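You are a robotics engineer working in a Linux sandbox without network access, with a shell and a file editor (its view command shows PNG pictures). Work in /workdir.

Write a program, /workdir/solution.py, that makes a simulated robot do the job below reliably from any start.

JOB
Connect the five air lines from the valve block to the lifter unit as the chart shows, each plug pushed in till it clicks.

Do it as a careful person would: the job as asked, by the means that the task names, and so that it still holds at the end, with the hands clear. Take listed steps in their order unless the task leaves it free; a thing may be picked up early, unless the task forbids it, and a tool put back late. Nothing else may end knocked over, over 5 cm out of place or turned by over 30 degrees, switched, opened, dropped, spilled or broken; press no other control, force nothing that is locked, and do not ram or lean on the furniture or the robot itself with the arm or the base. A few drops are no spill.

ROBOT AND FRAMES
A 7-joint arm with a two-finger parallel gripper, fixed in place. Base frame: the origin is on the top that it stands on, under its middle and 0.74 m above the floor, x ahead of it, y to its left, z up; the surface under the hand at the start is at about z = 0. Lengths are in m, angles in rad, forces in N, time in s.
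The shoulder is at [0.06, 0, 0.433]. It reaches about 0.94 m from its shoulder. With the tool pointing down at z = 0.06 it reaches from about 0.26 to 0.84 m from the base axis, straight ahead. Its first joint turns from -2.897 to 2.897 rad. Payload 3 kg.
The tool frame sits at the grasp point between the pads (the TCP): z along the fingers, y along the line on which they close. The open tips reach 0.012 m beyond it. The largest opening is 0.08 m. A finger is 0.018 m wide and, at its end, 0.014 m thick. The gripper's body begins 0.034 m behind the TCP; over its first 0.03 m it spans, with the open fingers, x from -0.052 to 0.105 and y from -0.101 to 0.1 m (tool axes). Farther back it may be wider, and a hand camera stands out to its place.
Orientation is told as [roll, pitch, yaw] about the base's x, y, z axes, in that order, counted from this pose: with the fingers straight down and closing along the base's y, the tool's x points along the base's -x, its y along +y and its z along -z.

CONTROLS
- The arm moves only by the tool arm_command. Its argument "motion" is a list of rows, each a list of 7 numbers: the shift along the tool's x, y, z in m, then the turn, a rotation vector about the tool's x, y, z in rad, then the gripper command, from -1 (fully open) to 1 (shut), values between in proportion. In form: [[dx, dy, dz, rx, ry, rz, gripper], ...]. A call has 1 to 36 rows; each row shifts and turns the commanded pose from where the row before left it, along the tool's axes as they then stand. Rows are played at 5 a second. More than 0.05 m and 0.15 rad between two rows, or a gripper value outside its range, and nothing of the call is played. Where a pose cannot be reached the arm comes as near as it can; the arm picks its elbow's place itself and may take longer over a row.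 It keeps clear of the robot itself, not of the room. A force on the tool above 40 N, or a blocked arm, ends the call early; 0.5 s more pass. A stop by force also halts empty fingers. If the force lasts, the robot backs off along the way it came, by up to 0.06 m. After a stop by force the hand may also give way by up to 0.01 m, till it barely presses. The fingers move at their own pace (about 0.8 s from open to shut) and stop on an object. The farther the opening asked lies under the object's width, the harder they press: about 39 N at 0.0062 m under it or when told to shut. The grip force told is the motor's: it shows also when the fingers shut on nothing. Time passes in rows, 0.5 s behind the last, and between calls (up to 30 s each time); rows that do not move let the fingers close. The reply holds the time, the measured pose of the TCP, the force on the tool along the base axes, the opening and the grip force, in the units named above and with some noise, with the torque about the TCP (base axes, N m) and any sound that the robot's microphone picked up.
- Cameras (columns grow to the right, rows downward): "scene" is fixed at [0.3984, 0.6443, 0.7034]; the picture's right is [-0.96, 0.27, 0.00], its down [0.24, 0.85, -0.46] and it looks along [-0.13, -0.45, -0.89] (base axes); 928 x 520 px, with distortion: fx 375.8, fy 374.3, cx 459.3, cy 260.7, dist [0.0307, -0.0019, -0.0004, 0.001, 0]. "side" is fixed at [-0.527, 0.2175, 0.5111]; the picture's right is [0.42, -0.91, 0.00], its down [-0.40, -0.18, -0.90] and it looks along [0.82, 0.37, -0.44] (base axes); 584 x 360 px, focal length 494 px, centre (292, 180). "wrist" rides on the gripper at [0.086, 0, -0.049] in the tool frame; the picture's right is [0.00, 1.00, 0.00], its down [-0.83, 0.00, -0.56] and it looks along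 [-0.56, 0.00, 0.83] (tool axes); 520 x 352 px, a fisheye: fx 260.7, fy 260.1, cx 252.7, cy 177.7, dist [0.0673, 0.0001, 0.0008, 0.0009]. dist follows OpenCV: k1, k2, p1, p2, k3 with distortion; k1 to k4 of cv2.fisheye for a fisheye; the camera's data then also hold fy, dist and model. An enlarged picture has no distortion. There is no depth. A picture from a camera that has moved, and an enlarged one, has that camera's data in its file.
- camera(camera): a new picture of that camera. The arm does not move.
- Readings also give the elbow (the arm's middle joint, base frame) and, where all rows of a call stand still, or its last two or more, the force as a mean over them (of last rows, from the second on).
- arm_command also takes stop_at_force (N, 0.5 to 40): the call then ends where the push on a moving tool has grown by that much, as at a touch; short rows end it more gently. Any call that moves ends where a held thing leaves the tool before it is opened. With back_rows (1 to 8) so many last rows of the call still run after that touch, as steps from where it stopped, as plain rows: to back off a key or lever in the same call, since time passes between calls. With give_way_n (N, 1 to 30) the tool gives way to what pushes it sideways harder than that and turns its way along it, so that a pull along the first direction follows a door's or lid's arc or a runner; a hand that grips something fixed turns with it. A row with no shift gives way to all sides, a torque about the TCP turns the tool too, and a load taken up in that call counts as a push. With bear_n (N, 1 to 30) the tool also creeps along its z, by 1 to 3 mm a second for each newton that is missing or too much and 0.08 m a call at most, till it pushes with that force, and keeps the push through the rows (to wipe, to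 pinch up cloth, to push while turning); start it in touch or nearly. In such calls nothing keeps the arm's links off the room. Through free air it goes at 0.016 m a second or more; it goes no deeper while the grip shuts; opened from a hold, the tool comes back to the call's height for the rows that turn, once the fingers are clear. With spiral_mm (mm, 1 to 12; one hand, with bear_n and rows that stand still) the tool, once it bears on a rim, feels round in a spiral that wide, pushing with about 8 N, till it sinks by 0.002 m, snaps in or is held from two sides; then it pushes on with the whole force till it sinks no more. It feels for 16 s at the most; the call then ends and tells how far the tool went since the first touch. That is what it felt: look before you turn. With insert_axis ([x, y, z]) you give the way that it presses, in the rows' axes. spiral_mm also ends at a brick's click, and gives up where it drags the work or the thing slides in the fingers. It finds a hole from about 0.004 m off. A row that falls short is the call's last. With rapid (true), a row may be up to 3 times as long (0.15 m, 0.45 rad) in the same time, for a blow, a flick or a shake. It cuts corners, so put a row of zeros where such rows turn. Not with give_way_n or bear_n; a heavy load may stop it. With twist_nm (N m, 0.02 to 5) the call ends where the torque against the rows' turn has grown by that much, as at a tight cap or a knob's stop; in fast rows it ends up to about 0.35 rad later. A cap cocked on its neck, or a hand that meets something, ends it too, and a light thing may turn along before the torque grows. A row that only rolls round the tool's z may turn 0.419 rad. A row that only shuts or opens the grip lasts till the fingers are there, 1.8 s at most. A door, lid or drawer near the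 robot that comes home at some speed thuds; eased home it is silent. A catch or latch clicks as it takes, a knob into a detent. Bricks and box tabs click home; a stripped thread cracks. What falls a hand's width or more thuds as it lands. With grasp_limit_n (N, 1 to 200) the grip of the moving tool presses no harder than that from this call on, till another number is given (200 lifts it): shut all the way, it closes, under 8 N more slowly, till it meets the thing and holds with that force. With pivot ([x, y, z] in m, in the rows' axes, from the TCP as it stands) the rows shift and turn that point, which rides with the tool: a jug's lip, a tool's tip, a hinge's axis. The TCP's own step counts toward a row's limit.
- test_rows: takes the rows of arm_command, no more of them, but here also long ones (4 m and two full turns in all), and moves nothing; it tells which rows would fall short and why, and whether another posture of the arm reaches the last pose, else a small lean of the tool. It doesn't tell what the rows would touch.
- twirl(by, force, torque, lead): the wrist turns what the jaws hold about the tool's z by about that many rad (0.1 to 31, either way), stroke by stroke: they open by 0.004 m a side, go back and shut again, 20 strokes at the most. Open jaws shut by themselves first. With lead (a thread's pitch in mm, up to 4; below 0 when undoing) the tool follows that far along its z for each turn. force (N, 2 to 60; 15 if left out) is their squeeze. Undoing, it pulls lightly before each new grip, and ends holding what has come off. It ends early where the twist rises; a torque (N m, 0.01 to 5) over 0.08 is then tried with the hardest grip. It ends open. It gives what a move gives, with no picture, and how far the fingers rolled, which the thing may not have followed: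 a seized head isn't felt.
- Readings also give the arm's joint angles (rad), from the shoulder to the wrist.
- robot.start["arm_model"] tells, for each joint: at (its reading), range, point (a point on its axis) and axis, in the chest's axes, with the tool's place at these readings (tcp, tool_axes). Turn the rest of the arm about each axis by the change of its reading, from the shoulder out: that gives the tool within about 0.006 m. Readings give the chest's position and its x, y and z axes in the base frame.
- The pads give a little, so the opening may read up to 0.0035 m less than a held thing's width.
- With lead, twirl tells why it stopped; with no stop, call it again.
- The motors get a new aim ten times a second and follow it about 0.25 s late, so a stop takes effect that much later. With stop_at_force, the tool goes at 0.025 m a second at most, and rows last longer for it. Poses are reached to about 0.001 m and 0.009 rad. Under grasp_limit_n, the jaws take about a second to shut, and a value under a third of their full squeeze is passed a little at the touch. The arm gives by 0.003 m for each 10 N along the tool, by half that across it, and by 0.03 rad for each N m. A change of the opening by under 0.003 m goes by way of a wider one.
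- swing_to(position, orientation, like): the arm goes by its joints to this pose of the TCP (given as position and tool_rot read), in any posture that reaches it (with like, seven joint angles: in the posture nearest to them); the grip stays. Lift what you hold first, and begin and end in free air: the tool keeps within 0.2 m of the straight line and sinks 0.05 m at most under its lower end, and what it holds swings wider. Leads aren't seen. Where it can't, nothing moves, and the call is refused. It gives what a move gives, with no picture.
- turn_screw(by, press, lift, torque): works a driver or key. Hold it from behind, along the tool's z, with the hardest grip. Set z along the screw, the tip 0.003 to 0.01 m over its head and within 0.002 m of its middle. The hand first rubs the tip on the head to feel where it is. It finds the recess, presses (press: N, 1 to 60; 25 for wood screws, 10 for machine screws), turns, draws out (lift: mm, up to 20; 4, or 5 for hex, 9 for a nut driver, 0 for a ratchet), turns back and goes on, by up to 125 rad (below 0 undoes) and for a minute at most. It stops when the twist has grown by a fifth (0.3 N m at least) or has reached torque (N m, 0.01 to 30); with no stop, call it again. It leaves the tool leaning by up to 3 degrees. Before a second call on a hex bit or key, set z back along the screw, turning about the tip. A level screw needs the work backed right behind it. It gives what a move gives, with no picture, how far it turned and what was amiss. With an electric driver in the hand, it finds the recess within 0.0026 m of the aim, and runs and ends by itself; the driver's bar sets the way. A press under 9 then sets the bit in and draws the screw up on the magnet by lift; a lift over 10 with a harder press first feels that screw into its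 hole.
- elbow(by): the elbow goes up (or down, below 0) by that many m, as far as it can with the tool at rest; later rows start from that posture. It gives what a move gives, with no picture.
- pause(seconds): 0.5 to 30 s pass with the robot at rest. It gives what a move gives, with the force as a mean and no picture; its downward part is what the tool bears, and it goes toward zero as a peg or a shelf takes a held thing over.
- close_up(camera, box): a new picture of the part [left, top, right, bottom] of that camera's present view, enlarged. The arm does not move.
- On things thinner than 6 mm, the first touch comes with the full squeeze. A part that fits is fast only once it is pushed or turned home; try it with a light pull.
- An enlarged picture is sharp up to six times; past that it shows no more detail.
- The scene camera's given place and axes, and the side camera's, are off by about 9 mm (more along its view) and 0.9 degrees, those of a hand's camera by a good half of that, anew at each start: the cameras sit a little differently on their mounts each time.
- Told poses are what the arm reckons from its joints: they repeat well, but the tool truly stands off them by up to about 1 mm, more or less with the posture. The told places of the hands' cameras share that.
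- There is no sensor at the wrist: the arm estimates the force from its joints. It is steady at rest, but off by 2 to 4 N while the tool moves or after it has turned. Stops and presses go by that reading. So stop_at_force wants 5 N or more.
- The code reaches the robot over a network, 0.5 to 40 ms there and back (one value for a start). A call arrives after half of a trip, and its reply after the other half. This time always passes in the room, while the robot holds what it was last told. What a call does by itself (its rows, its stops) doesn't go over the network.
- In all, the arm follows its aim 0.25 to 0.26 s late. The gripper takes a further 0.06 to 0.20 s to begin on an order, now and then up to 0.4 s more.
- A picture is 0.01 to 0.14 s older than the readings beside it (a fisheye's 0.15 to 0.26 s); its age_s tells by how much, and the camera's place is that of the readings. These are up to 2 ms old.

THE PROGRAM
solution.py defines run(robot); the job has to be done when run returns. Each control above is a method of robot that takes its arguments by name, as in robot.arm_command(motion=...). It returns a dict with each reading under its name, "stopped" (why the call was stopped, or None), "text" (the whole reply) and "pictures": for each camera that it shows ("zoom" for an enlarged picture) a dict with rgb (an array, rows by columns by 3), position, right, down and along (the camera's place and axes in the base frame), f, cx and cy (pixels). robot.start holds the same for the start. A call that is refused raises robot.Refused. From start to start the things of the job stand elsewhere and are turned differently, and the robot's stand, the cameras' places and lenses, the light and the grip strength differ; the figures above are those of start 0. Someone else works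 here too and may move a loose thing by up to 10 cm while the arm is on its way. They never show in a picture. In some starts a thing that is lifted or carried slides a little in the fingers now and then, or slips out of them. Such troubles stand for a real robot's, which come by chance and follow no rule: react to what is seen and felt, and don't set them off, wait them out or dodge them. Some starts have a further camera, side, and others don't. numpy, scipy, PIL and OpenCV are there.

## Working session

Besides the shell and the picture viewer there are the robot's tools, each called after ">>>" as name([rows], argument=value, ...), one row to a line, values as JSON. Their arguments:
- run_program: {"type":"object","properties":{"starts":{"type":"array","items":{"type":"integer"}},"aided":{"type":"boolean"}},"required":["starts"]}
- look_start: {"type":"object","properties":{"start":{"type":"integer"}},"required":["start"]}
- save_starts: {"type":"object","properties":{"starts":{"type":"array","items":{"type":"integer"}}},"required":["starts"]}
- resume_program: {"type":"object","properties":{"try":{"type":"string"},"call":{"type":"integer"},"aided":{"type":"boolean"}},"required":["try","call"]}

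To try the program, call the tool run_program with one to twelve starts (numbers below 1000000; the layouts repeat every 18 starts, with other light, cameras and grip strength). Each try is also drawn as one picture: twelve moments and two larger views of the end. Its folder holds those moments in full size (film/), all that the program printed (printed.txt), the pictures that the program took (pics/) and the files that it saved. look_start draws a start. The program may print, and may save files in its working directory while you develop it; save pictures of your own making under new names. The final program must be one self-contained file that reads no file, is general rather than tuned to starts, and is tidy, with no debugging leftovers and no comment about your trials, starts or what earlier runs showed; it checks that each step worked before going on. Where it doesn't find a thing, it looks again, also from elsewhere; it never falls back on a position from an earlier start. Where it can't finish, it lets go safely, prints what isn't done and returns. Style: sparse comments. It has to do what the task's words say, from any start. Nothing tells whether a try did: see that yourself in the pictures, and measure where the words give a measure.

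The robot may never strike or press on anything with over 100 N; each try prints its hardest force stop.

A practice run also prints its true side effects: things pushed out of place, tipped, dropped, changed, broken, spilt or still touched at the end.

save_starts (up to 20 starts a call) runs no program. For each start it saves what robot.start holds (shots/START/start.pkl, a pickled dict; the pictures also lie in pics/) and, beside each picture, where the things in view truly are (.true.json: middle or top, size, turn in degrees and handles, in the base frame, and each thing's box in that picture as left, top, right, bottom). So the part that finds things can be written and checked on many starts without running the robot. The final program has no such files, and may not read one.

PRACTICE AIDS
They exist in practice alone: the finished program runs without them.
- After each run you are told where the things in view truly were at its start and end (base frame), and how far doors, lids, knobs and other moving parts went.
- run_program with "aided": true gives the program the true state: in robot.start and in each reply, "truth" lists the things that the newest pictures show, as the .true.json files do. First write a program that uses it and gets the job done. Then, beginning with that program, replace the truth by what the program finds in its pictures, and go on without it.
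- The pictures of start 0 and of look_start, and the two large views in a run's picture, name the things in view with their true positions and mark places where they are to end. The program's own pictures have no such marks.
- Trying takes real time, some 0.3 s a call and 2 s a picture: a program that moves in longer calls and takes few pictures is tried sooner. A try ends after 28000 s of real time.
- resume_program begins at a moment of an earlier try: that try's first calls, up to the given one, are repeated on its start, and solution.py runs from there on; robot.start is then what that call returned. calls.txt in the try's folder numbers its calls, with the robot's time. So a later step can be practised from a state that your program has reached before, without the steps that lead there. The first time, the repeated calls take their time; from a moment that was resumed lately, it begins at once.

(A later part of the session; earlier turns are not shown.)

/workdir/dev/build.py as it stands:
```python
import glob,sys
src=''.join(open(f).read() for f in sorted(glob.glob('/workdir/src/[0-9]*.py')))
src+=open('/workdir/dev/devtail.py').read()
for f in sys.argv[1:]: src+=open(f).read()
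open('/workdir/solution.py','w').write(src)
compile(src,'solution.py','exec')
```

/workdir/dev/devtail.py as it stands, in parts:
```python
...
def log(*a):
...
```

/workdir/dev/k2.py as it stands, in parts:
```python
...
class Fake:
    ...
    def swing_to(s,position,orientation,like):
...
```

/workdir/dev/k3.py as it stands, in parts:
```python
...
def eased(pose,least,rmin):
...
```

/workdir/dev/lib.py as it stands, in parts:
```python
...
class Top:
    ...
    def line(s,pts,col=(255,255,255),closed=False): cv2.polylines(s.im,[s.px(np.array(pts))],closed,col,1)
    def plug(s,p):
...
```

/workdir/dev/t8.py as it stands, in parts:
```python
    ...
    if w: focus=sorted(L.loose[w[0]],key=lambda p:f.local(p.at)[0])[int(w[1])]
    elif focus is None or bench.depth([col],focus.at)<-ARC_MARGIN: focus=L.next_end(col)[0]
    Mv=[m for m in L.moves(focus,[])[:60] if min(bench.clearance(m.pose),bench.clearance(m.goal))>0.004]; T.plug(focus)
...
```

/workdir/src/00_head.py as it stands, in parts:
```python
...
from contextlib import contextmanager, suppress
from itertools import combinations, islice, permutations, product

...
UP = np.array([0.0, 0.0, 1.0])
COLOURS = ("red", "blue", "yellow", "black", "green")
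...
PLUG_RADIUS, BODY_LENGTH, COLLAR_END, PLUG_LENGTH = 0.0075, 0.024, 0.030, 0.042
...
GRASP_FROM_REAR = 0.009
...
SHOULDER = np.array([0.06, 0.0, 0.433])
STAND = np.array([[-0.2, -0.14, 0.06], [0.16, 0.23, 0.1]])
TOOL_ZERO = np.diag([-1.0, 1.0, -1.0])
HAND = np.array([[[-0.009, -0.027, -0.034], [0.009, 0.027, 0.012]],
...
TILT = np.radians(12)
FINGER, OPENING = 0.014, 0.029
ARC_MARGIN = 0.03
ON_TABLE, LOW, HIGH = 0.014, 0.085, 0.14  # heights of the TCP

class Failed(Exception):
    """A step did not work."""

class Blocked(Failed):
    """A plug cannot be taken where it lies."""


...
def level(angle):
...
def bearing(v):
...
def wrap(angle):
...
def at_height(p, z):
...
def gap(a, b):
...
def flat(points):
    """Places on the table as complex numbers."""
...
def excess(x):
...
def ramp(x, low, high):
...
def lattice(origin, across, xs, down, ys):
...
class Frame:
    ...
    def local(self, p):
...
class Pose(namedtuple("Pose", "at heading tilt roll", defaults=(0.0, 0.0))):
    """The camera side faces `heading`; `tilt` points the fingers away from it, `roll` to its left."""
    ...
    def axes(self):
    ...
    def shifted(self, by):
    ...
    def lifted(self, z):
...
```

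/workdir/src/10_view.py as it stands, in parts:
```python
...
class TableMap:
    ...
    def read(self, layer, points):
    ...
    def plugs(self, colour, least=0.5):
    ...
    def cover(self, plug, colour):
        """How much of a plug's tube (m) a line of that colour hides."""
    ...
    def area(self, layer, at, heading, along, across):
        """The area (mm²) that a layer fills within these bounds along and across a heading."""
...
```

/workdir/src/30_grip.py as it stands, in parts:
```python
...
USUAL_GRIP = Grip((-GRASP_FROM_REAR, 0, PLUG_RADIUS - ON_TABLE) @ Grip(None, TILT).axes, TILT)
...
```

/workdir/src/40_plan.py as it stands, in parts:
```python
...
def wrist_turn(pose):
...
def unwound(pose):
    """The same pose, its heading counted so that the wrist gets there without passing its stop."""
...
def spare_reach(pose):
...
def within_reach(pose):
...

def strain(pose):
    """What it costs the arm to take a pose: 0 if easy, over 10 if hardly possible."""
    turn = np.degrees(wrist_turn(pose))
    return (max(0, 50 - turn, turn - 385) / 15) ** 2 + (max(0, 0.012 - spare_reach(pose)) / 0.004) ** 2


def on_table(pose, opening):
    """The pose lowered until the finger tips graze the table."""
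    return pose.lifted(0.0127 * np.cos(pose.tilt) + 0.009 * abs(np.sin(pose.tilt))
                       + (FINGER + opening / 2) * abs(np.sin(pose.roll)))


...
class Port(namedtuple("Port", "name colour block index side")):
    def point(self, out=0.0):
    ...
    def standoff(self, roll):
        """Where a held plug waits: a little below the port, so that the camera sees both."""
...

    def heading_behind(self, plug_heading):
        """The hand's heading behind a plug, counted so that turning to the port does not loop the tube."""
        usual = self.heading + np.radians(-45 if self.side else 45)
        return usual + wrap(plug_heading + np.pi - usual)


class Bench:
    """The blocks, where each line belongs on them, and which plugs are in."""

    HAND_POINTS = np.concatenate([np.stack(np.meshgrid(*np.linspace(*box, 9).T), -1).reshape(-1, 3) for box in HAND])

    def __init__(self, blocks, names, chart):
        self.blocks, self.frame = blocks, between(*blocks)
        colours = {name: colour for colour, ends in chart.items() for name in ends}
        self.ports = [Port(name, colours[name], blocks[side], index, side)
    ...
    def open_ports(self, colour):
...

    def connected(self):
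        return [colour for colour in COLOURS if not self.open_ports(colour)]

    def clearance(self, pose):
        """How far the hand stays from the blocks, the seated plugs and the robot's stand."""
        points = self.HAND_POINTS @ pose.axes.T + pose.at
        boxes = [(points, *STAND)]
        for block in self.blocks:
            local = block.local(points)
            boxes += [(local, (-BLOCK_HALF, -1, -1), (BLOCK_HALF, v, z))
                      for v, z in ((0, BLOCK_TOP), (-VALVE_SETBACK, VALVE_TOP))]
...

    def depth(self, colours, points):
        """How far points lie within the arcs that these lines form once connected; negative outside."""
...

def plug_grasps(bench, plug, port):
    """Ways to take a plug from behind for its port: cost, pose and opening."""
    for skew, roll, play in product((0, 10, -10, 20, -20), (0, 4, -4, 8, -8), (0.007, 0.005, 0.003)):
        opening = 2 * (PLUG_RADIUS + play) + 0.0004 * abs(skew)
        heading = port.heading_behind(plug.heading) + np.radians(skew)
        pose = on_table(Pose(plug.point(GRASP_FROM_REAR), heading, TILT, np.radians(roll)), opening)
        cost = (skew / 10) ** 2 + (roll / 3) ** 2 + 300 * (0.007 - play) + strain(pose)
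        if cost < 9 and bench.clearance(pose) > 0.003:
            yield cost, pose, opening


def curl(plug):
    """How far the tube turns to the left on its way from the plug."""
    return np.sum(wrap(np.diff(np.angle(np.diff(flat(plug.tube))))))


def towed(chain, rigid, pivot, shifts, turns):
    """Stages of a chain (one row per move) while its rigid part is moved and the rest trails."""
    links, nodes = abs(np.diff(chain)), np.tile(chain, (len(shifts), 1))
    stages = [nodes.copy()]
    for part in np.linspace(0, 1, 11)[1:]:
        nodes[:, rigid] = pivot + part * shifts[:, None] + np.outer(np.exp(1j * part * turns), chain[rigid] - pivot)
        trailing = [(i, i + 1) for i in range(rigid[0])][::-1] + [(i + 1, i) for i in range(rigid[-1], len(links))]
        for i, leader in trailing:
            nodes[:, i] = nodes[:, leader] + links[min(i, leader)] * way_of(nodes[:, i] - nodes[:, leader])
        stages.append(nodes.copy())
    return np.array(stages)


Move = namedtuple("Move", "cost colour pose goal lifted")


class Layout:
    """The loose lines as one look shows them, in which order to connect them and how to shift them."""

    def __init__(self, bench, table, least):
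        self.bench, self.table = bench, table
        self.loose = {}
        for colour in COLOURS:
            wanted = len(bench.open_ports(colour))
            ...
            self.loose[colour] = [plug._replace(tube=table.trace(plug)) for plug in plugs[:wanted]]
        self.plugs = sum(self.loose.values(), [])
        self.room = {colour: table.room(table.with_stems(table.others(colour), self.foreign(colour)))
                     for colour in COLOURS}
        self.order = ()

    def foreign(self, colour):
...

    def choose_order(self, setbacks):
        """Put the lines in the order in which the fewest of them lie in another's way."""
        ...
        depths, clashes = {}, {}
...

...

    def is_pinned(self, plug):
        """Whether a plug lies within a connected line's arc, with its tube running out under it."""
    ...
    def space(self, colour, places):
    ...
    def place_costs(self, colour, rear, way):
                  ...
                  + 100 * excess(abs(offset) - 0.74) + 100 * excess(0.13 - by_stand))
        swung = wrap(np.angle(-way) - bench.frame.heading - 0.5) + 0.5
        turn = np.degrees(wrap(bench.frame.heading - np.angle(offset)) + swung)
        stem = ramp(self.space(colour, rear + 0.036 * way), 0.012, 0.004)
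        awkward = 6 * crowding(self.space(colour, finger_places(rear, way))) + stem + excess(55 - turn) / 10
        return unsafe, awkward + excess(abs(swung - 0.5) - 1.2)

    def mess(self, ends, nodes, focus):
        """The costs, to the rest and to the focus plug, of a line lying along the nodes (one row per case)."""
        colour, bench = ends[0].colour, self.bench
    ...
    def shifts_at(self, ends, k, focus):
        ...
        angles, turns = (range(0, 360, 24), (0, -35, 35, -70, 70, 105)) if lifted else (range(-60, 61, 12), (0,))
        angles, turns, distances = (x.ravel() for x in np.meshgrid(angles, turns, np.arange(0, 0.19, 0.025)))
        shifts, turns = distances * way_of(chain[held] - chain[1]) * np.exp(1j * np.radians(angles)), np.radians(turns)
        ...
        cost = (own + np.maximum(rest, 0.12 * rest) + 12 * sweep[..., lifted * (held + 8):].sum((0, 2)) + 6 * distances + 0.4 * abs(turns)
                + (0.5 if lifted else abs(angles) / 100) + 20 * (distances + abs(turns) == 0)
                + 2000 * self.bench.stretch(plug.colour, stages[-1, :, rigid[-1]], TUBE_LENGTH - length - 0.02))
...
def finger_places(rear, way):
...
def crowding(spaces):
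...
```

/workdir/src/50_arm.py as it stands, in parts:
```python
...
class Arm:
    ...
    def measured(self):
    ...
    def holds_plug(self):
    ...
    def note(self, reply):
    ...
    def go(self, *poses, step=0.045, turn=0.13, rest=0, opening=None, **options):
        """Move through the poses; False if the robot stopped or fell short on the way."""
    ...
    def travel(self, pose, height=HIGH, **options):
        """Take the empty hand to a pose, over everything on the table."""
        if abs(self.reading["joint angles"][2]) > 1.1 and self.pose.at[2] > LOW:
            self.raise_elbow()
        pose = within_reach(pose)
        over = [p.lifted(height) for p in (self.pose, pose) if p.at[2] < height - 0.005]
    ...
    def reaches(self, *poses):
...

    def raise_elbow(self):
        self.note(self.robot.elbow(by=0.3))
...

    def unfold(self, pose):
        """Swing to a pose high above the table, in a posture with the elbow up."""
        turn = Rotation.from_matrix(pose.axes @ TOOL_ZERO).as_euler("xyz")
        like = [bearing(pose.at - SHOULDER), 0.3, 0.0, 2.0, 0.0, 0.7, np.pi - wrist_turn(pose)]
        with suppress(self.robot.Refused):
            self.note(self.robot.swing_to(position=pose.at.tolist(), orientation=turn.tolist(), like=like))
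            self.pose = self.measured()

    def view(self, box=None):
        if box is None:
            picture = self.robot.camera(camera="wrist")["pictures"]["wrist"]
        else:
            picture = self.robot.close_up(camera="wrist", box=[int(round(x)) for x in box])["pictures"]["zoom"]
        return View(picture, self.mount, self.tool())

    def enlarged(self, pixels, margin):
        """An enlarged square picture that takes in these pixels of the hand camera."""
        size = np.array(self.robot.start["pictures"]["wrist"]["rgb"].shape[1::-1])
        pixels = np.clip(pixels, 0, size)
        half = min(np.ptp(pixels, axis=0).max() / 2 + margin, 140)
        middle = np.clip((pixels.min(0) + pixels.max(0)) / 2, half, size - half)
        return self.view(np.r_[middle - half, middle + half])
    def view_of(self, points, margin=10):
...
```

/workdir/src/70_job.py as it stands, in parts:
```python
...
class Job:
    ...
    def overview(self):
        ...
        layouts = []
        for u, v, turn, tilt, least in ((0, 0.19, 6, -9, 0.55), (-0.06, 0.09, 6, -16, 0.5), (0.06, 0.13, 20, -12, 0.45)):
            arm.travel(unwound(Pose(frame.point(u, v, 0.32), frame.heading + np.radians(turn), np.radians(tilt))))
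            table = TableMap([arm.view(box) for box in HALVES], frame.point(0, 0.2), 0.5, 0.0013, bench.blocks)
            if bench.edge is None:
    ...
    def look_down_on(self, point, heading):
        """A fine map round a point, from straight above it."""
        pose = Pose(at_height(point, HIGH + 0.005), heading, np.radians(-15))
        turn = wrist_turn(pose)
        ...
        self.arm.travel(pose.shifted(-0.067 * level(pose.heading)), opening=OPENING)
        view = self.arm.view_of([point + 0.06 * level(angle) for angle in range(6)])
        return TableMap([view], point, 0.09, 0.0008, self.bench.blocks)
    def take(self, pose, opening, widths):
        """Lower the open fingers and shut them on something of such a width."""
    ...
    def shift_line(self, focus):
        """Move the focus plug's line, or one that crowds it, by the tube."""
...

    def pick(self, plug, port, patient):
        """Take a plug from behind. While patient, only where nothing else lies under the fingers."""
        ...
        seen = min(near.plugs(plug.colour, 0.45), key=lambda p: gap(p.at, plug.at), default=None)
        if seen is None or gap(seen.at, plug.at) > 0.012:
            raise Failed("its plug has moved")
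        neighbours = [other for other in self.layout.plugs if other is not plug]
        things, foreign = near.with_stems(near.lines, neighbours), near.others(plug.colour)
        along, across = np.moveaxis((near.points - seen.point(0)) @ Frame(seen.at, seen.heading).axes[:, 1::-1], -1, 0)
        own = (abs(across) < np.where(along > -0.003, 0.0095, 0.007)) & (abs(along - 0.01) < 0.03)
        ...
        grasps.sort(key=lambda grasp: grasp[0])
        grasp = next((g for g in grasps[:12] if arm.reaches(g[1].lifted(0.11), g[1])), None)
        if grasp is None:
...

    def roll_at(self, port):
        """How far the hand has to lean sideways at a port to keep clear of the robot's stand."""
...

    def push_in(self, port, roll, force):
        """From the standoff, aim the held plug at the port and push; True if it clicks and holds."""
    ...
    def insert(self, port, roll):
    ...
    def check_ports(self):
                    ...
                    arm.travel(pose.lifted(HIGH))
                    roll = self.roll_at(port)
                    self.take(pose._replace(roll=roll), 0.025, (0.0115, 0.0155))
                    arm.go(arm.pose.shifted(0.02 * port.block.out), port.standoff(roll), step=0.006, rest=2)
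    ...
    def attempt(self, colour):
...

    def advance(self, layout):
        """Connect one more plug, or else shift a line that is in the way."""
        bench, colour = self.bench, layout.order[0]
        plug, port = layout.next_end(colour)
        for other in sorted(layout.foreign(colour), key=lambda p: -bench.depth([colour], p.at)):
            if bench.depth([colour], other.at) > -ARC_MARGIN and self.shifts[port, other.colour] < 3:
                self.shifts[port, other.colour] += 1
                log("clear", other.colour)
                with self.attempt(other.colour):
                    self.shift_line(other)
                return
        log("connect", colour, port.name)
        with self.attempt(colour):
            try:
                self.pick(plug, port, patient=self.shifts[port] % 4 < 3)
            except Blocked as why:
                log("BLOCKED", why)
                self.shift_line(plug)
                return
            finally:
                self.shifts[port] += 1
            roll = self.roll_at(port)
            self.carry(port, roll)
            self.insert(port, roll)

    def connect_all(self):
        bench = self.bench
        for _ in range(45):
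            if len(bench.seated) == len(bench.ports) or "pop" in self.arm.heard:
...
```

View /workdir/v/m.png

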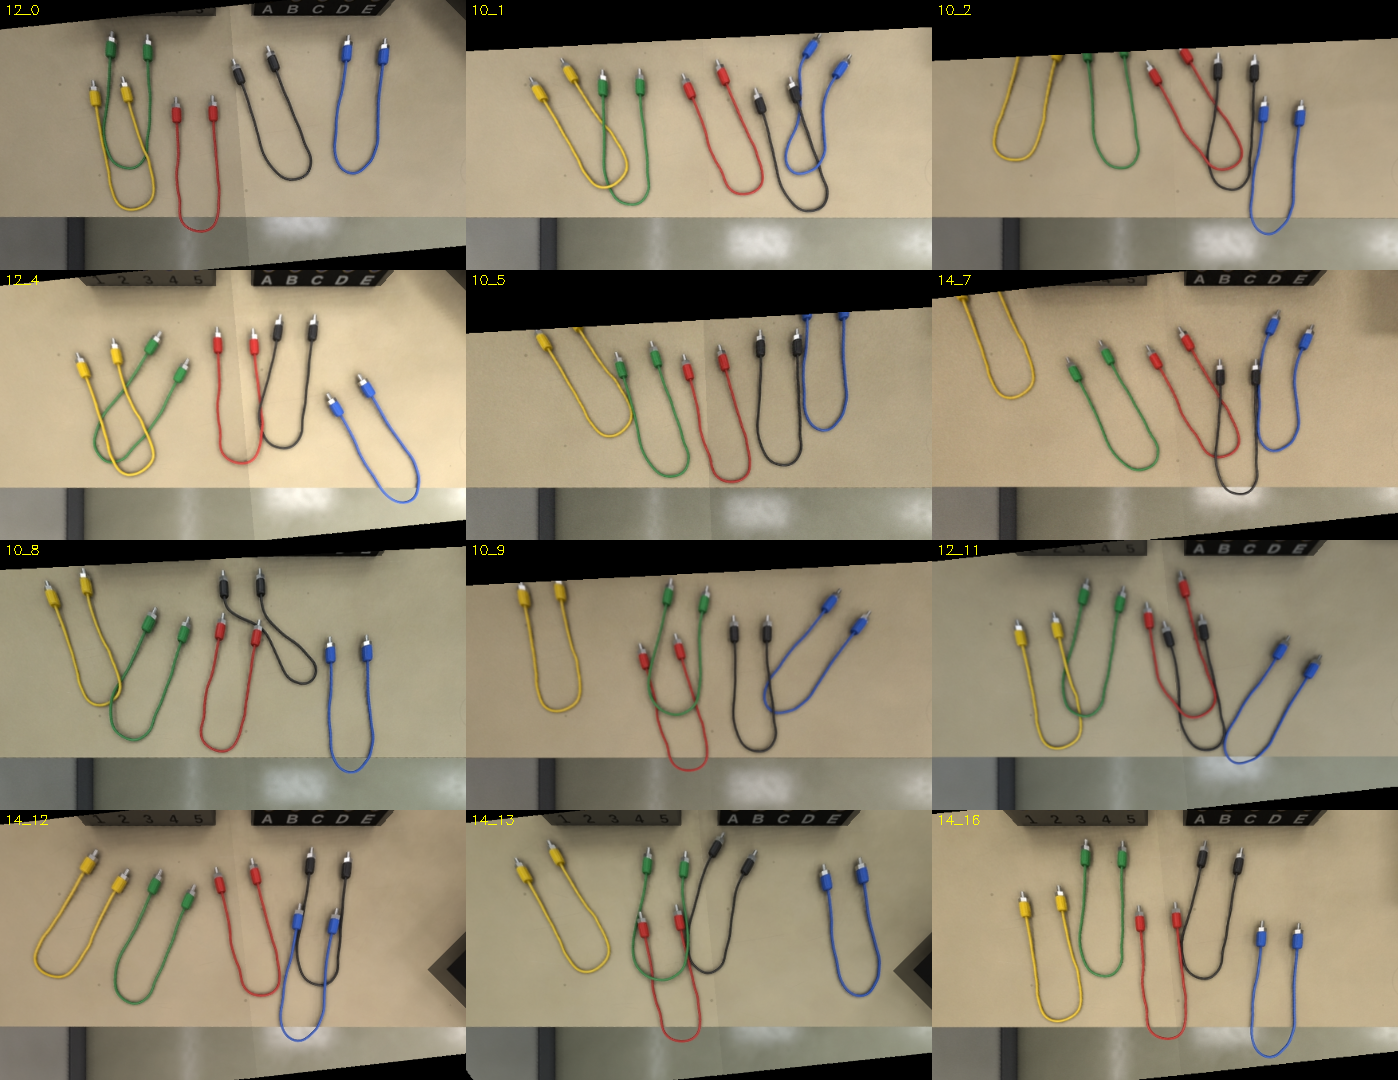

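```bash
cd /workdir; cp -r src /tmp/src_012; python - <<'E'
def sub(p, pairs):
    s=open(p).read()
    for a,b in pairs:
        if isinstance(a,tuple):
            i=s.index(a[0]); j=s.index(a[1],i) if a[1] else len(s); s=s[:i]+b+s[j:]
        else:
            assert s.count(a)==1,(p,a); s=s.replace(a,b)
    open(p,'w').write(s)
open('dev/ed.py','w').write('''def sub(p, pairs):
    p='/workdir/src/'+p; s=open(p).read()
    for a,b in pairs:
        if isinstance(a,tuple):
            i=s.index(a[0]); j=s.index(a[1],i) if a[1] else len(s); s=s[:i]+b+s[j:]
        else:
            assert s.count(a)==1,(p,a,s.count(a)); s=s.replace(a,b)
    open(p,'w').write(s)
''')
sub('src/00_head.py',[
('ON_TABLE, LOW, HIGH = 0.014, 0.085, 0.14  # heights of the TCP','ON_TABLE, LOW, HIGH, HOISTED = 0.014, 0.085, 0.14, 0.48  # heights of the TCP'),
('TOOL_ZERO = np','MAST_BEARING = np.radians(125)\nTOOL_ZERO = np'),
])
sub('src/40_plan.py',[
(('def strain(pose)','def on_table'),'''def eased(pose, least_turn):
    """The pose, turned and shifted till neither the wrist nor the shoulder is cramped in it."""
    lack = min(0.56, 0.1 + 1.55 * pose.at[2]) - gap(pose.at, SHOULDER)
    pose = pose.shifted(excess(lack) * level(bearing(pose.at - SHOULDER)))
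    turn = wrist_turn(pose)
    return within_reach(pose._replace(heading=pose.heading + np.clip(turn, np.radians(least_turn), 2 * np.pi) - turn))


def strain(pose):
    """What it costs the arm to take a pose: 0 if easy, over 10 if hardly possible."""
    turn = wrist_turn(pose)
    elbow_bearing = bearing(pose.at - SHOULDER) + excess(1.2 - turn)
    limits = ((1.0 - turn) / 0.25, (turn - 6.8) / 0.15, (elbow_bearing + 0.2 - MAST_BEARING) / 0.07,
              (0.012 - spare_reach(pose)) / 0.004, (0.3 - gap(pose.at, SHOULDER)) / 0.012)
    return np.sum(excess(np.array(limits)) ** 2)


'''),
(('    def heading_behind','class Bench'),'''    def heading_behind(self, plug_heading):
        """The hand's heading behind a line's last plug, counted so that turning to the port does not loop the tube."""
        usual = self.heading + np.radians(-45 if self.side else 120)
        return usual + wrap(plug_heading + np.pi - usual)


'''),
('"""How far the hand stays from the blocks, the seated plugs and the robot\'s stand."""','"""How far the hand stays from the blocks and the seated plugs."""'),
('''        points = self.HAND_POINTS @ pose.axes.T + pose.at
        boxes = [(points, *STAND)]
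''','''        points, boxes = self.HAND_POINTS @ pose.axes.T + pose.at, []
'''),
(('def plug_grasps','def curl'),'''def plug_grasps(bench, plug, port):
    """Ways to take a plug from behind for its port: cost, pose and opening."""
    headings = [port.heading_behind(plug.heading)]
    if not bench.is_begun(plug.colour):
        headings = unwound(Pose(plug.at, plug.heading + np.pi)).heading + np.array([0, 2 * np.pi])
    for heading, skew, roll, play in product(headings, (0, 10, -10, 20, -20), (0, 4, -4, 8, -8), (0.007, 0.005, 0.003)):
        opening = 2 * (PLUG_RADIUS + play) + 0.0004 * abs(skew)
        pose = on_table(Pose(plug.point(GRASP_FROM_REAR), heading + np.radians(skew), TILT, np.radians(roll)), opening)
        cost = (skew / 10) ** 2 + (roll / 3) ** 2 + 300 * (0.007 - play) + strain(pose)
        if cost < 9 and bench.clearance(pose) > 0.003:
            yield cost, pose, opening


def way_up(grasp, mate):
    """Poses that lift a whole line off the table by one plug, straight up from its other one."""
    above = eased(grasp._replace(at=at_height(mate.point(-0.04), 0.3)), 110)
    return [grasp.lifted(0.05), above, eased(above.lifted(HOISTED), 110)]


def way_down(spot, port, roll):
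    """Poses that set a hanging line's lower plug on the spot and pay the tube out toward the port."""
    goal = port.standoff(roll)
    top = eased(Pose(at_height(spot, HOISTED), port.heading, TILT), 110)
    top, last = top.shifted(-0.04 * level(top.heading)), goal.shifted(0.04 * port.block.out)
    way = [eased(Pose(at_height(top.at + part * (last.at - top.at), z), port.heading, TILT), turn)
           for part, z, turn in ((0, HOISTED, 110), (0, 0.41, 110), (0.3, 0.35, 110), (0.6, 0.27, 100), (0.85, 0.18, 85))]
    return way + [last.lifted(LOW + 0.01), goal.lifted(LOW), goal]


def way_across(grasp, port, roll):
    """Poses that take a line's last plug to its port, with the tube clear of the table."""
    goal = port.standoff(roll)
    middle = (grasp.at + goal.at) / 2 + (-0.04 if port.side else 0.04) * port.block.right
    way = [Pose(at_height(middle, 0.17), (grasp.heading + goal.heading) / 2, TILT),
           goal.shifted(0.03 * port.block.out).lifted(HIGH), goal.lifted(LOW)]
    return [grasp.lifted(0.05), *map(within_reach, way), goal]


'''),
('''    def connected(self):''','''    def is_begun(self, colour):
        return len(self.open_ports(colour)) == 1

    def connected(self):'''),
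(('    def choose_order','    def is_pinned'),'''    def line(self, colour):
        return flat([p for plug in self.loose[colour] for p in (plug.point(0.015), plug.point(0.035), *plug.tube)])

    def landing(self, colour, earlier):
        """The best spot for a line's other plug once the earlier lines are connected, and its cost."""
        bench, frame = self.bench, self.bench.frame
        spots = lattice(frame.origin, frame.right, np.arange(-0.26, 0.15, 0.01), frame.out, np.arange(0.13, 0.28, 0.01))
        spots = spots.reshape(-1, 3)
        lying = np.concatenate([[np.inf], *(self.line(c) for c in self.todo if c != colour and c not in earlier)])
        room = np.minimum(abs(flat(spots)[:, None] - lying).min(1), -bench.depth([*bench.connected(), *earlier], spots))
        span = abs(flat(spots - bench.open_ports(colour)[-1].point()))
        costs = (2 * ramp(room, 0.06, 0.01) + 0.3 * ((span - 0.34) / 0.04) ** 2 + 100 * excess(span - 0.37)
                 + 50 * excess(frame.local(spots)[:, 1] + 0.115 - bench.edge))
        return spots[costs.argmin()], costs.min()

    def choose_order(self, setbacks):
        """Put the lines in the order in which the fewest of them lie in another's way."""
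        bench, loose = self.bench, self.loose
        depths, clashes = {}, {}
        for first, later in permutations(self.todo, 2):
            depths[first, later] = bench.depth([first], [plug.at for plug in loose[later]]) + ARC_MARGIN
            under = ramp(self.table.cover(loose[first][0], later), 0.001, 0.004)
            touching = ramp(abs(self.line(later) - flat(self.ends(first)[0].at)).min(), 0.04, 0.025)
            clashes[first, later] = (2 * under + 1.5 * touching + 50 * (bench.is_begun(later) > bench.is_begun(first))
                                     + 100 * (setbacks[first] // 5 > setbacks[later] // 5))

        @cache
        def step_cost(colour, earlier):
            deepest = np.max([depths[first, colour] for first in earlier] or [0], axis=0)
            return (sum(clashes[first, colour] for first in earlier) + 0.6 * self.landing(colour, earlier)[1]
                    + 0.6 * np.sum(deepest > 0) + 20 * excess(deepest.max()))

        self.order = min(permutations(self.todo),
                         key=lambda order: sum(step_cost(c, frozenset(order[:k])) for k, c in enumerate(order)))

    def ends(self, colour):
        """A line's loose plugs, first the one whose tube bends the way that it has to from the right block."""
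        return sorted(self.loose[colour], key=curl)

'''),
('''        self.plugs = sum(self.loose.values(), [])
''','''        self.plugs = sum(self.loose.values(), [])
        self.todo = [colour for colour in COLOURS if self.loose[colour]]
'''),
(('        swung = wrap(np.angle(-way)','    def mess'),'''        stem = ramp(self.space(colour, rear + 0.036 * way), 0.012, 0.004)
        awkward = 6 * crowding(self.space(colour, finger_places(rear, way))) + stem + 100 * excess(0.32 - abs(offset))
        turn = bench.open_ports(colour)[0].heading_behind(np.angle(way)) - np.angle(offset)
        return unsafe, awkward + 6 * excess(1.1 - turn) * bench.is_begun(colour)

'''),
('np.arange(0, 0.19, 0.025)','np.arange(0, 0.161, 0.02)'),
])
sub('src/00_head.py',[('from itertools','from functools import cache\nfrom itertools')])
sub('src/50_arm.py',[
(('        if abs(self.reading["joint angles"][2]) > 1.1','        pose = within_reach(pose)'),''),
(('    def raise_elbow','    def view(self'),'''    def unfold(self, pose):
        """Swing to a pose high above the table, in a posture with the elbow up."""
        turn = Rotation.from_matrix(pose.axes @ TOOL_ZERO).as_euler("xyz")
        like = [bearing(pose.at - SHOULDER), 0.3, 0.0, 2.0, 0.0, 0.7, min(np.pi - wrist_turn(pose), 2.0)]
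        with suppress(self.robot.Refused):
            self.note(self.robot.swing_to(position=pose.at.tolist(), orientation=turn.tolist(), like=like))
            self.pose = self.measured()

    def soar(self, pose, **options):
        """Take the empty hand to a pose high above the table, and leave the arm at ease there."""
        for _ in range(12):
            if self.travel(pose, **options) or self.pose.at[2] > 0.22:
                break
            self.go(self.pose.shifted(0.044 * UP))
        else:
            raise Stuck("the arm does not get clear of the table")
        log("soar", np.round(self.reading["joint angles"], 2))
        self.unfold(pose)
        log("    ", np.round(self.reading["joint angles"], 2))

'''),
])
sub('src/00_head.py',[('class Blocked(Failed):','''class Stuck(Exception):
    """The job cannot go on."""


class Blocked(Failed):''')])
sub('src/70_job.py',[
('((0, 0.19, 6, -9, 0.55), (-0.06, 0.09, 6, -16, 0.5), (0.06, 0.13, 20, -12, 0.45))','((0, 0.17, 6, -9, 0.55), (-0.06, 0.09, 6, -16, 0.5), (0.04, 0.13, 20, -12, 0.45))'),
('arm.travel(unwound(Pose(frame.point(u, v, 0.32), frame.heading + np.radians(turn), np.radians(tilt))))\n            table','arm.soar(unwound(Pose(frame.point(u, v, 0.34), frame.heading + np.radians(turn), np.radians(tilt))))\n            table'),
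(('        pose = Pose(at_height(point, HIGH + 0.005)','        view = self.arm.view_of([point'),'''        pose = eased(Pose(at_height(point, 0.18), heading, np.radians(-15)), 80)
        self.arm.travel(pose.shifted(-0.067 * level(pose.heading)), opening=OPENING)
'''),
('''        if seen is None or gap(seen.at, plug.at) > 0.012:
            raise Failed("its plug has moved")
''','''        if seen is None or gap(seen.at, plug.at) > 0.012:
            if near.area(near.masks[plug.colour], plug.at, plug.heading, (-0.01, 0.01), (-0.005, 0.005)) > 150:
                raise Blocked("its plug cannot be made out")
            raise Failed("its plug has moved")
'''),
('    def pick(self, plug, port, patient):','    def pick(self, plug, mate, port, patient):'),
('if arm.reaches(g[1].lifted(0.11), g[1])), None)','if arm.reaches(g[1].lifted(0.11), g[1], *way_up(g[1], mate)[:2])), None)'),
(('    def roll_at','    def push_in'),'''    def roll_at(self, port, way):
        """How far the hand has to lean sideways at a port to keep clear of the robot itself; None if that won't do."""
        for roll in np.radians([0, 4, -4, 7, -7, 10, -10]):
            home = USUAL_GRIP.pose(port.point(COLLAR_END) - 0.003 * UP, port.heading, roll)
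            if self.arm.reaches(*way(port, roll), home):
                return roll
        return None

    def convey(self, poses, step, rest):
        if not (self.arm.go(*poses, step=step, rest=rest) and self.arm.holds_plug()):
            raise Failed("it was stopped on its way" if self.arm.holds_plug() else "it slipped out of the fingers")

    def carry(self, mate, port):
        """Bring the held plug before its port, over all other lines; gives the hand's roll there."""
        arm = self.arm
        if self.bench.is_begun(port.colour):
            way = partial(way_across, arm.pose)
        else:
            way = partial(way_down, self.layout.landing(port.colour, ())[0])
            log("landing", self.bench.frame.local(self.layout.landing(port.colour, ())[0]), self.layout.landing(port.colour, ())[1])
            self.convey(way_up(arm.pose, mate), 0.03, 1)
            self.convey(way(port, 0)[:1], 0.02, 5)
            log("top", np.round(arm.reading["joint angles"], 2))
        roll = self.roll_at(port, way)
        if roll is None and arm.pose.at[2] > 0.3:
            log("UNFOLD")
            arm.unfold(arm.pose)
            roll = self.roll_at(port, way)
        if roll is None:
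            raise Failed("its port cannot be reached")
        self.convey(way(port, roll), 0.022, 2)
        return roll

'''),
('''                    roll = self.roll_at(port)
                    self.take(''','''                    roll = self.roll_at(port, lambda *_: ()) or 0.0
                    self.take('''),
(('    def advance','    def connect_all'),'''    def advance(self, layout):
        """Connect one more plug, or else shift a line that is in the way."""
        bench, colour = self.bench, layout.order[0]
        for other in sorted(layout.foreign(colour), key=lambda p: -bench.depth([colour], p.at)):
            if bench.depth([colour], other.at) > -ARC_MARGIN and self.shifts[colour, other.colour] < 3:
                self.shifts[colour, other.colour] += 1
                log("clear", other.colour)
                with self.attempt(other.colour):
                    self.shift_line(other)
                return
        port = bench.open_ports(colour)[-1]
        tries = self.shifts[port]
        self.shifts[port] += 1
        ends = layout.ends(colour)[::-1 if tries % 5 in (2, 4) else 1]
        log("connect", colour, port.name)
        with self.attempt(colour):
            try:
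                self.pick(ends[0], ends[-1], port, patient=tries % 5 < 3)
            except Blocked as why:
                log("BLOCKED", why)
                self.shift_line(ends[0])
            else:
                self.insert(port, self.carry(ends[-1], port))

'''),
])
sub('src/00_head.py',[('import cache','import cache, partial')])
E
python dev/build.py; cd dev; sed -i 's/L.next_end(col)\[0\]/L.ends(col)[0]/' t8.py; python t8.py 12_0:0 10_1:0 12_4:0 14_7:24 10_8:0 10_9:0 12_11:0 14_12:0 14_13:0 14_16:0
```

```text
12_0:0 -14.7 blue False [93.  0.] t 1.0 0.6
10_1:0 -6.4 green False [67.  0.] t 0.9 0.6
12_4:0 -2.6 green True [212. -70.] t 1.0 1.1
14_7:24 -14.8 red True [89. 70.] t 0.9 0.6
10_8:0 -17.2 red False [146.   0.] t 0.9 1.1
10_9:0 -7.0 green True [51. 35.] t 0.9 0.6
12_11:0 -11.8 green False [218.   0.] t 1.0 1.1
14_12:0 -6.5 green False [100.   0.] t 0.8 1.0
14_13:0 -8.3 green True [95. 70.] t 0.9 1.1
14_16:0 -10.5 green True [76. 70.] t 0.9 0.6
```

View /workdir/v/m.png

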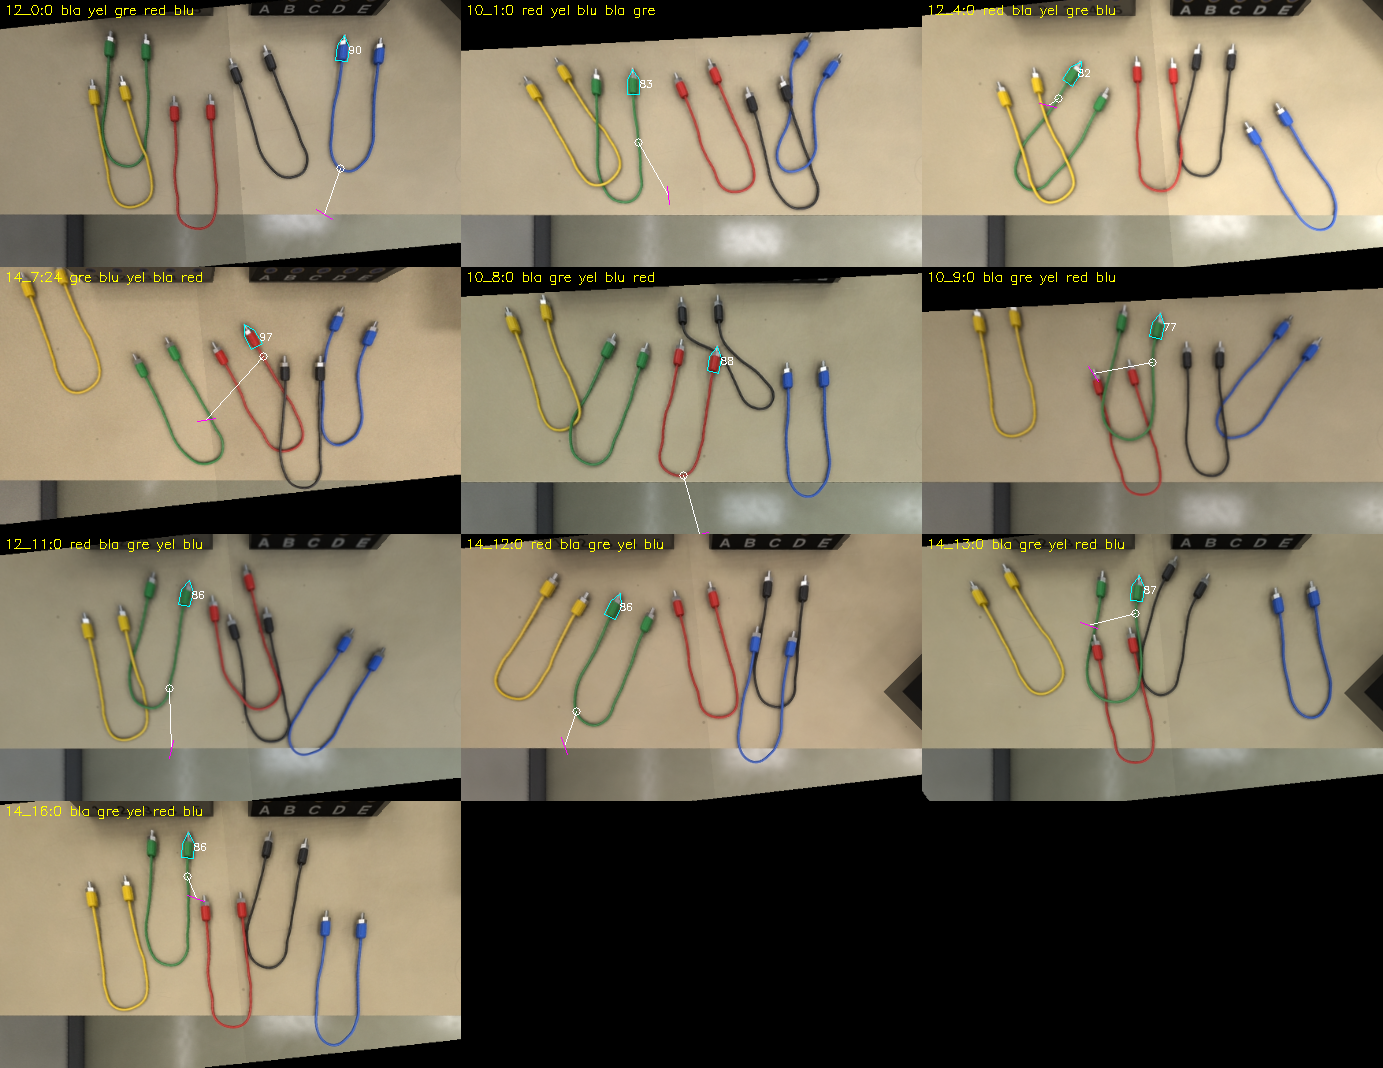

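```bash
cd /workdir/dev; python - <<'E'
from ed import sub
sub('40_plan.py',[
('(0.5 if lifted else abs(angles) / 100)','(abs(angles) / 100 if not lifted else 0.5 if len(ends) == 1 else 4)'),
])
E
cd ..; cat > dev/x6.py <<'E'
_init = Job.__init__
def _i(self, robot):
    _init(self, robot)
    for a, b in permutations(COLOURS, 2): self.shifts[a, b] = 3
Job.__init__ = _i
E
sed -i 's/for _ in range(45):/for _ in range(28):/' src/70_job.py; python dev/build.py dev/x6.py
```

```text
(no output)
```

>>> run_program(starts=[0,4,11,13], aided=true)

```text
start 0: the program ran to its end; ended at 444 s after 279 calls; force stops 0; side effects: none; picture: runs/015_start0/film.png
truly, at the start (base frame, m): red air line middle [0.128, 0.663, 0.003]; red plug middle [0.233, 0.606, 0.008], turned -133.0 degrees; red plug middle [0.193, 0.562, 0.008], turned -133.0 degrees; blue air line middle [0.01, 0.408, 0.003]; blue plug middle [0.107, 0.338, 0.008], turned -140.0 degrees; blue plug middle [0.061, 0.3, 0.008], turned -140.0 degrees; yellow air line middle [0.234, 0.724, 0.005]; yellow plug middle [0.347, 0.681, 0.007], turned -128.0 degrees; yellow plug middle [0.315, 0.641, 0.007], turned -121.0 degrees; black air line middle [0.089, 0.512, 0.003]; black plug middle [0.207, 0.491, 0.008], turned -114.0 degrees; black plug middle [0.183, 0.437, 0.008], turned -114.0 degrees; green air line middle [0.283, 0.672, 0.003]; green plug middle [0.384, 0.606, 0.008], turned -139.0 degrees; green plug middle [0.338, 0.567, 0.008], turned -134.0 degrees
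truly, at the end (base frame, m): red air line middle [0.258, 0.529, 0.024]; red plug middle [0.425, 0.586, 0.042], turned 43.0 degrees; red plug middle [0.206, 0.367, 0.042], turned -135.0 degrees; blue air line middle [0.242, 0.546, 0.022]; blue plug middle [0.396, 0.558, 0.042], turned -135.0 degrees; blue plug middle [0.234, 0.395, 0.042], turned -134.0 degrees; yellow air line middle [0.202, 0.475, 0.021]; yellow plug middle [0.368, 0.53, 0.042], turned -134.0 degrees; yellow plug middle [0.149, 0.311, 0.042], turned -135.0 degrees; black air line middle [0.175, 0.447, 0.02]; black plug middle [0.34, 0.501, 0.042], turned -134.0 degrees; black plug middle [0.121, 0.282, 0.042], turned -135.0 degrees; green air line middle [0.17, 0.48, 0.018]; green plug middle [0.312, 0.473, 0.042], turned -134.0 degrees; green plug middle [0.177, 0.339, 0.042], turned -135.0 degrees; air line chart middle [0.473, 0.311, 0.133], turned -126.0 degrees
10 62 {'blue': 1}

start 4: the program crashed; ended at 566 s after 355 calls; force stops 0; side effects: al black plug0 on the floor; al black plug1 on the floor; picture: runs/015_start4/film.png
truly, at the start (base frame, m): red air line middle [0.124, 0.569, 0.005]; red plug middle [0.232, 0.511, 0.007], turned -132.0 degrees; red plug middle [0.188, 0.471, 0.007], turned -131.0 degrees; blue air line middle [-0.096, 0.449, 0.003]; blue plug middle [0.024, 0.451, 0.008], turned -104.0 degrees; blue plug middle [0.01, 0.393, 0.008], turned -104.0 degrees; yellow air line middle [0.243, 0.72, 0.006]; yellow plug middle [0.358, 0.696, 0.007], turned -114.0 degrees; yellow plug middle [0.335, 0.641, 0.007], turned -123.0 degrees; black air line middle [0.086, 0.498, 0.004]; black plug middle [0.176, 0.426, 0.007], turned -144.0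 degrees; black plug middle [0.136, 0.386, 0.008], turned -142.0 degrees; green air line middle [0.246, 0.7, 0.003]; green plug middle [0.301, 0.587, 0.008], turned -167.0 degrees; green plug middle [0.237, 0.586, 0.008], turned -163.0 degrees
truly, at the end (base frame, m): red air line middle [0.258, 0.532, 0.021]; red plug middle [0.425, 0.586, 0.042], turned -134.0 degrees; red plug middle [0.206, 0.367, 0.042], turned -135.0 degrees; blue air line middle [0.242, 0.545, 0.021]; blue plug middle [0.396, 0.558, 0.042], turned -134.0 degrees; blue plug middle [0.234, 0.395, 0.042], turned -134.0 degrees; yellow air line middle [0.202, 0.475, 0.021]; yellow plug middle [0.368, 0.53, 0.042], turned -134.0 degrees; yellow plug middle [0.149, 0.311, 0.042], turned -135.0 degrees; black air line middle [-0.061, 0.607, -0.735]; black plug middle [0.055, 0.63, -0.733], turned 103.0 degrees; black plug middle [-0.062, 0.485, -0.733], turned -11.0 degrees; green air line middle [0.17, 0.479, 0.019]; green plug middle [0.312, 0.473, 0.042], turned -134.0 degrees; green plug middle [0.177, 0.339, 0.042], turned -135.0 degrees; air line chart middle [0.464, 0.286, 0.133], turned -139.0 degrees
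Traceback (most recent call last):
  File "solution.py", line 1537, in wrapped
    inner(Spy(robot))
    ~~~~~^^^^^^^^^^^^
  File "solution.py", line 1490, in run
    job.connect_all()
    ~~~~~~~~~~~~~~~^^
  File "solution.py", line 1484, in connect_all
    raise Failed("the remaining plugs are not in sight")
<run_path>.Failed: the remaining plugs are not in sight

start 11: the program ran to its end; ended at 502 s after 283 calls; force stops 0; side effects: none; picture: runs/015_start11/film.png
truly, at the start (base frame, m): red air line middle [0.468, 0.392, 0.004]; red plug middle [0.528, 0.308, 0.008], turned -172.0 degrees; red plug middle [0.471, 0.257, 0.007], turned -166.0 degrees; blue air line middle [0.343, 0.474, 0.003]; blue plug middle [0.309, 0.36, 0.008], turned 149.0 degrees; blue plug middle [0.257, 0.391, 0.008], turned 149.0 degrees; yellow air line middle [0.683, 0.443, 0.004]; yellow plug middle [0.737, 0.336, 0.008], turned -168.0 degrees; yellow plug middle [0.677, 0.324, 0.008], turned -167.0 degrees; black air line middle [0.445, 0.446, 0.003]; black plug middle [0.497, 0.338, 0.008], turned -163.0 degrees; black plug middle [0.439, 0.327, 0.008], turned -170.0 degrees; green air line middle [0.626, 0.388, 0.004]; green plug middle [0.631, 0.269, 0.008], turned 167.0 degrees; green plug middle [0.572, 0.281, 0.008], turned 167.0 degrees
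truly, at the end (base frame, m): red air line middle [0.56, 0.293, 0.02]; red plug middle [0.715, 0.214, 0.042], turned -180.0 degrees; red plug middle [0.405, 0.214, 0.042], turned 179.0 degrees; blue air line middle [0.558, 0.314, 0.021]; blue plug middle [0.675, 0.214, 0.043], turned -179.0 degrees; blue plug middle [0.445, 0.214, 0.042], turned -180.0 degrees; yellow air line middle [0.479, 0.295, 0.027]; yellow plug middle [0.635, 0.214, 0.042], turned -179.0 degrees; yellow plug middle [0.325, 0.214, 0.042], turned -180.0 degrees; black air line middle [0.439, 0.293, 0.021]; black plug middle [0.595, 0.214, 0.042], turned -179.0 degrees; black plug middle [0.285, 0.214, 0.042], turned -180.0 degrees; green air line middle [0.456, 0.318, 0.018]; green plug middle [0.555, 0.214, 0.042], turned -180.0 degrees; green plug middle [0.365, 0.214, 0.042], turned -180.0 degrees; air line chart middle [0.567, -0.008, 0.133], turned -178.0 degrees
10 63 {'blue': 1}

start 13: the program ran to its end; ended at 501 s after 314 calls; force stops 0; side effects: none; picture: runs/015_start13/film.png
truly, at the start (base frame, m): red air line middle [0.361, 0.473, 0.003]; red plug middle [0.474, 0.434, 0.008], turned -124.0 degrees; red plug middle [0.441, 0.384, 0.008], turned -124.0 degrees; blue air line middle [0.205, 0.21, 0.003]; blue plug middle [0.318, 0.168, 0.008], turned -124.0 degrees; blue plug middle [0.284, 0.119, 0.008], turned -124.0 degrees; yellow air line middle [0.555, 0.514, 0.003]; yellow plug middle [0.675, 0.51, 0.008], turned -107.0 degrees; yellow plug middle [0.658, 0.452, 0.008], turned -107.0 degrees; black air line middle [0.399, 0.349, 0.003]; black plug middle [0.48, 0.255, 0.008], turned -164.0 degrees; black plug middle [0.422, 0.238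, 0.008], turned -164.0 degrees; green air line middle [0.444, 0.422, 0.006]; green plug middle [0.542, 0.354, 0.008], turned -141.0 degrees; green plug middle [0.495, 0.316, 0.008], turned -141.0 degrees
truly, at the end (base frame, m): red air line middle [0.505, 0.356, 0.025]; red plug middle [0.672, 0.41, 0.042], turned -135.0 degrees; red plug middle [0.453, 0.19, 0.042], turned -135.0 degrees; blue air line middle [0.499, 0.372, 0.025]; blue plug middle [0.481, 0.219, 0.042], turned -135.0 degrees; blue plug middle [0.644, 0.381, 0.042], turned 45.0 degrees; yellow air line middle [0.45, 0.3, 0.025]; yellow plug middle [0.616, 0.353, 0.042], turned -135.0 degrees; yellow plug middle [0.397, 0.134, 0.042], turned -135.0 degrees; black air line middle [0.422, 0.271, 0.02]; black plug middle [0.587, 0.325, 0.042], turned -135.0 degrees; black plug middle [0.369, 0.106, 0.042], turned -136.0 degrees; green air line middle [0.419, 0.304, 0.016]; green plug middle [0.559, 0.296, 0.042], turned -135.0 degrees; green plug middle [0.425, 0.162, 0.042], turned -135.0 degrees; air line chart middle [0.761, 0.147, 0.133], turned -130.0 degrees
10 66 {}
```

```bash
cd /workdir; python dev/s.py 15; cd dev; python o.py 5 15_4:all
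```

```text
== 0 [15:OOR: row 5 (row 5: joint 1 at its end (1 is at the shoulder); short by] [17:OOR: row 1 (row 1: joint 1 at its end (1 is at the shoulder); short by] <kygrb> 25:blaE ok 47:bla4 ok 66:yelD ok 87:yel3 ok 106:greC B(plug) ~gre 121:greC ok 142:gre5 ok 161:redB ok 182:red1 ok 201:bluA [209:OOR: row 6 (row 6: joint 5, 6 at its end (1 is at the shoulder); short] **209:blue it was stopped on its way** [210:OOR: row 8 (row 8: joint 5, 6 at its end (1 is at the shoulder); short] [214:OOR: row 1 (row 1: joint 5, 6 at its end (1 is at the shoulder); short] [215:OOR: row 1 (row 1: joint 5, 6 at its end (1 is at the shoulder); short] [216:OOR: row 1 (row 1: joint 5, 6 at its end (1 is at the shoulder); short] [217:OOR: row 1 (row 1: joint 5, 6 at its end (1 is at the shoulder); short] [218:OOR: row 1 (row 1: joint 5, 6 at its end (1 is at the shoulder); short] [219:OOR: row 1 (row 1: joint 5, 6 at its end (1 is at the shoulder); short] [220:OOR: row 3 (row 3: joint 5, 6 at its end (1 is at the sho ... ulder); short] 237:bluA ok 260:blu2 ok END 444s real s 528.9
== 11 <rkgyb> 21:redB ok 42:red1 ok 62:blaE ok 84:bla4 B(plug) ~blu 99:bla4 ok 119:greC B(line) ~gre 132:greC ok 155:gre5 ok 174:yelD ok M 200:yel3 ok 219:bluA **232:blue it sits badly in the fingers** 240:bluA ok 264:blu2 ok END 502s real s 607.7
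== 13 <kgyrb> 21:blaE ok 42:bla4 B(plug) ~bla 57:bla4 ok 76:greC B(plug) ~gre^ 93:greC ok 114:gre5 B(plug) ~gre 129:gre5 ok 148:yelD ok 170:yel3 ok 189:redB B(plug) ~red 205:redB ok 226:red1 ok 245:bluA B(reached) ~blu^ 260:bluA B(reached) ~blu^ 274:bluA ok 295:blu2 ok END 501s real s 599
== 4 [17:OOR: row 5 (row 5: joint 1 at its end (1 is at the shoulder); short by] [19:OOR: row 1 (row 1: joint 1 at its end (1 is at the shoulder); short by] <rkygb> 27:redB ok 49:red1 ok 68:blaE B(plug) ~bla 84:blaE B(plug) ~bla 100:blaE B(plug) ~bla 116:blaE [122: 5: F changed by as much as was asked] **122:black do not get down beside it** 128:blaE [134: 5: F changed by as much as was asked] **134:black do not get down beside it** 140:blaE B(plug) ~bla 156:blaE B(plug) ~bla^ [167:heard: thud, thud] M M M 180:yelD ok M M M 210:yel3 ok M M M 237:greC ok M M M 268:gre5 ok M M M 295:bluA ok M M M 324:blu2 ok M M M   File "solution.py", line 1537, in wrapped
     inner(Spy(robot))
     ~~~~~^^^^^^^^^^^^
   File "solution.py", line 1490, in run
     job.connect_all()
     ~~~~~~~~~~~~~~~^^
   File "solution.py", line 1484, in connect_all
     raise Failed("the remaining plugs are not in sight")
 <run_path>.Failed: the remaining plugs are not in sight
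 
 END 566s real s 623.6
```

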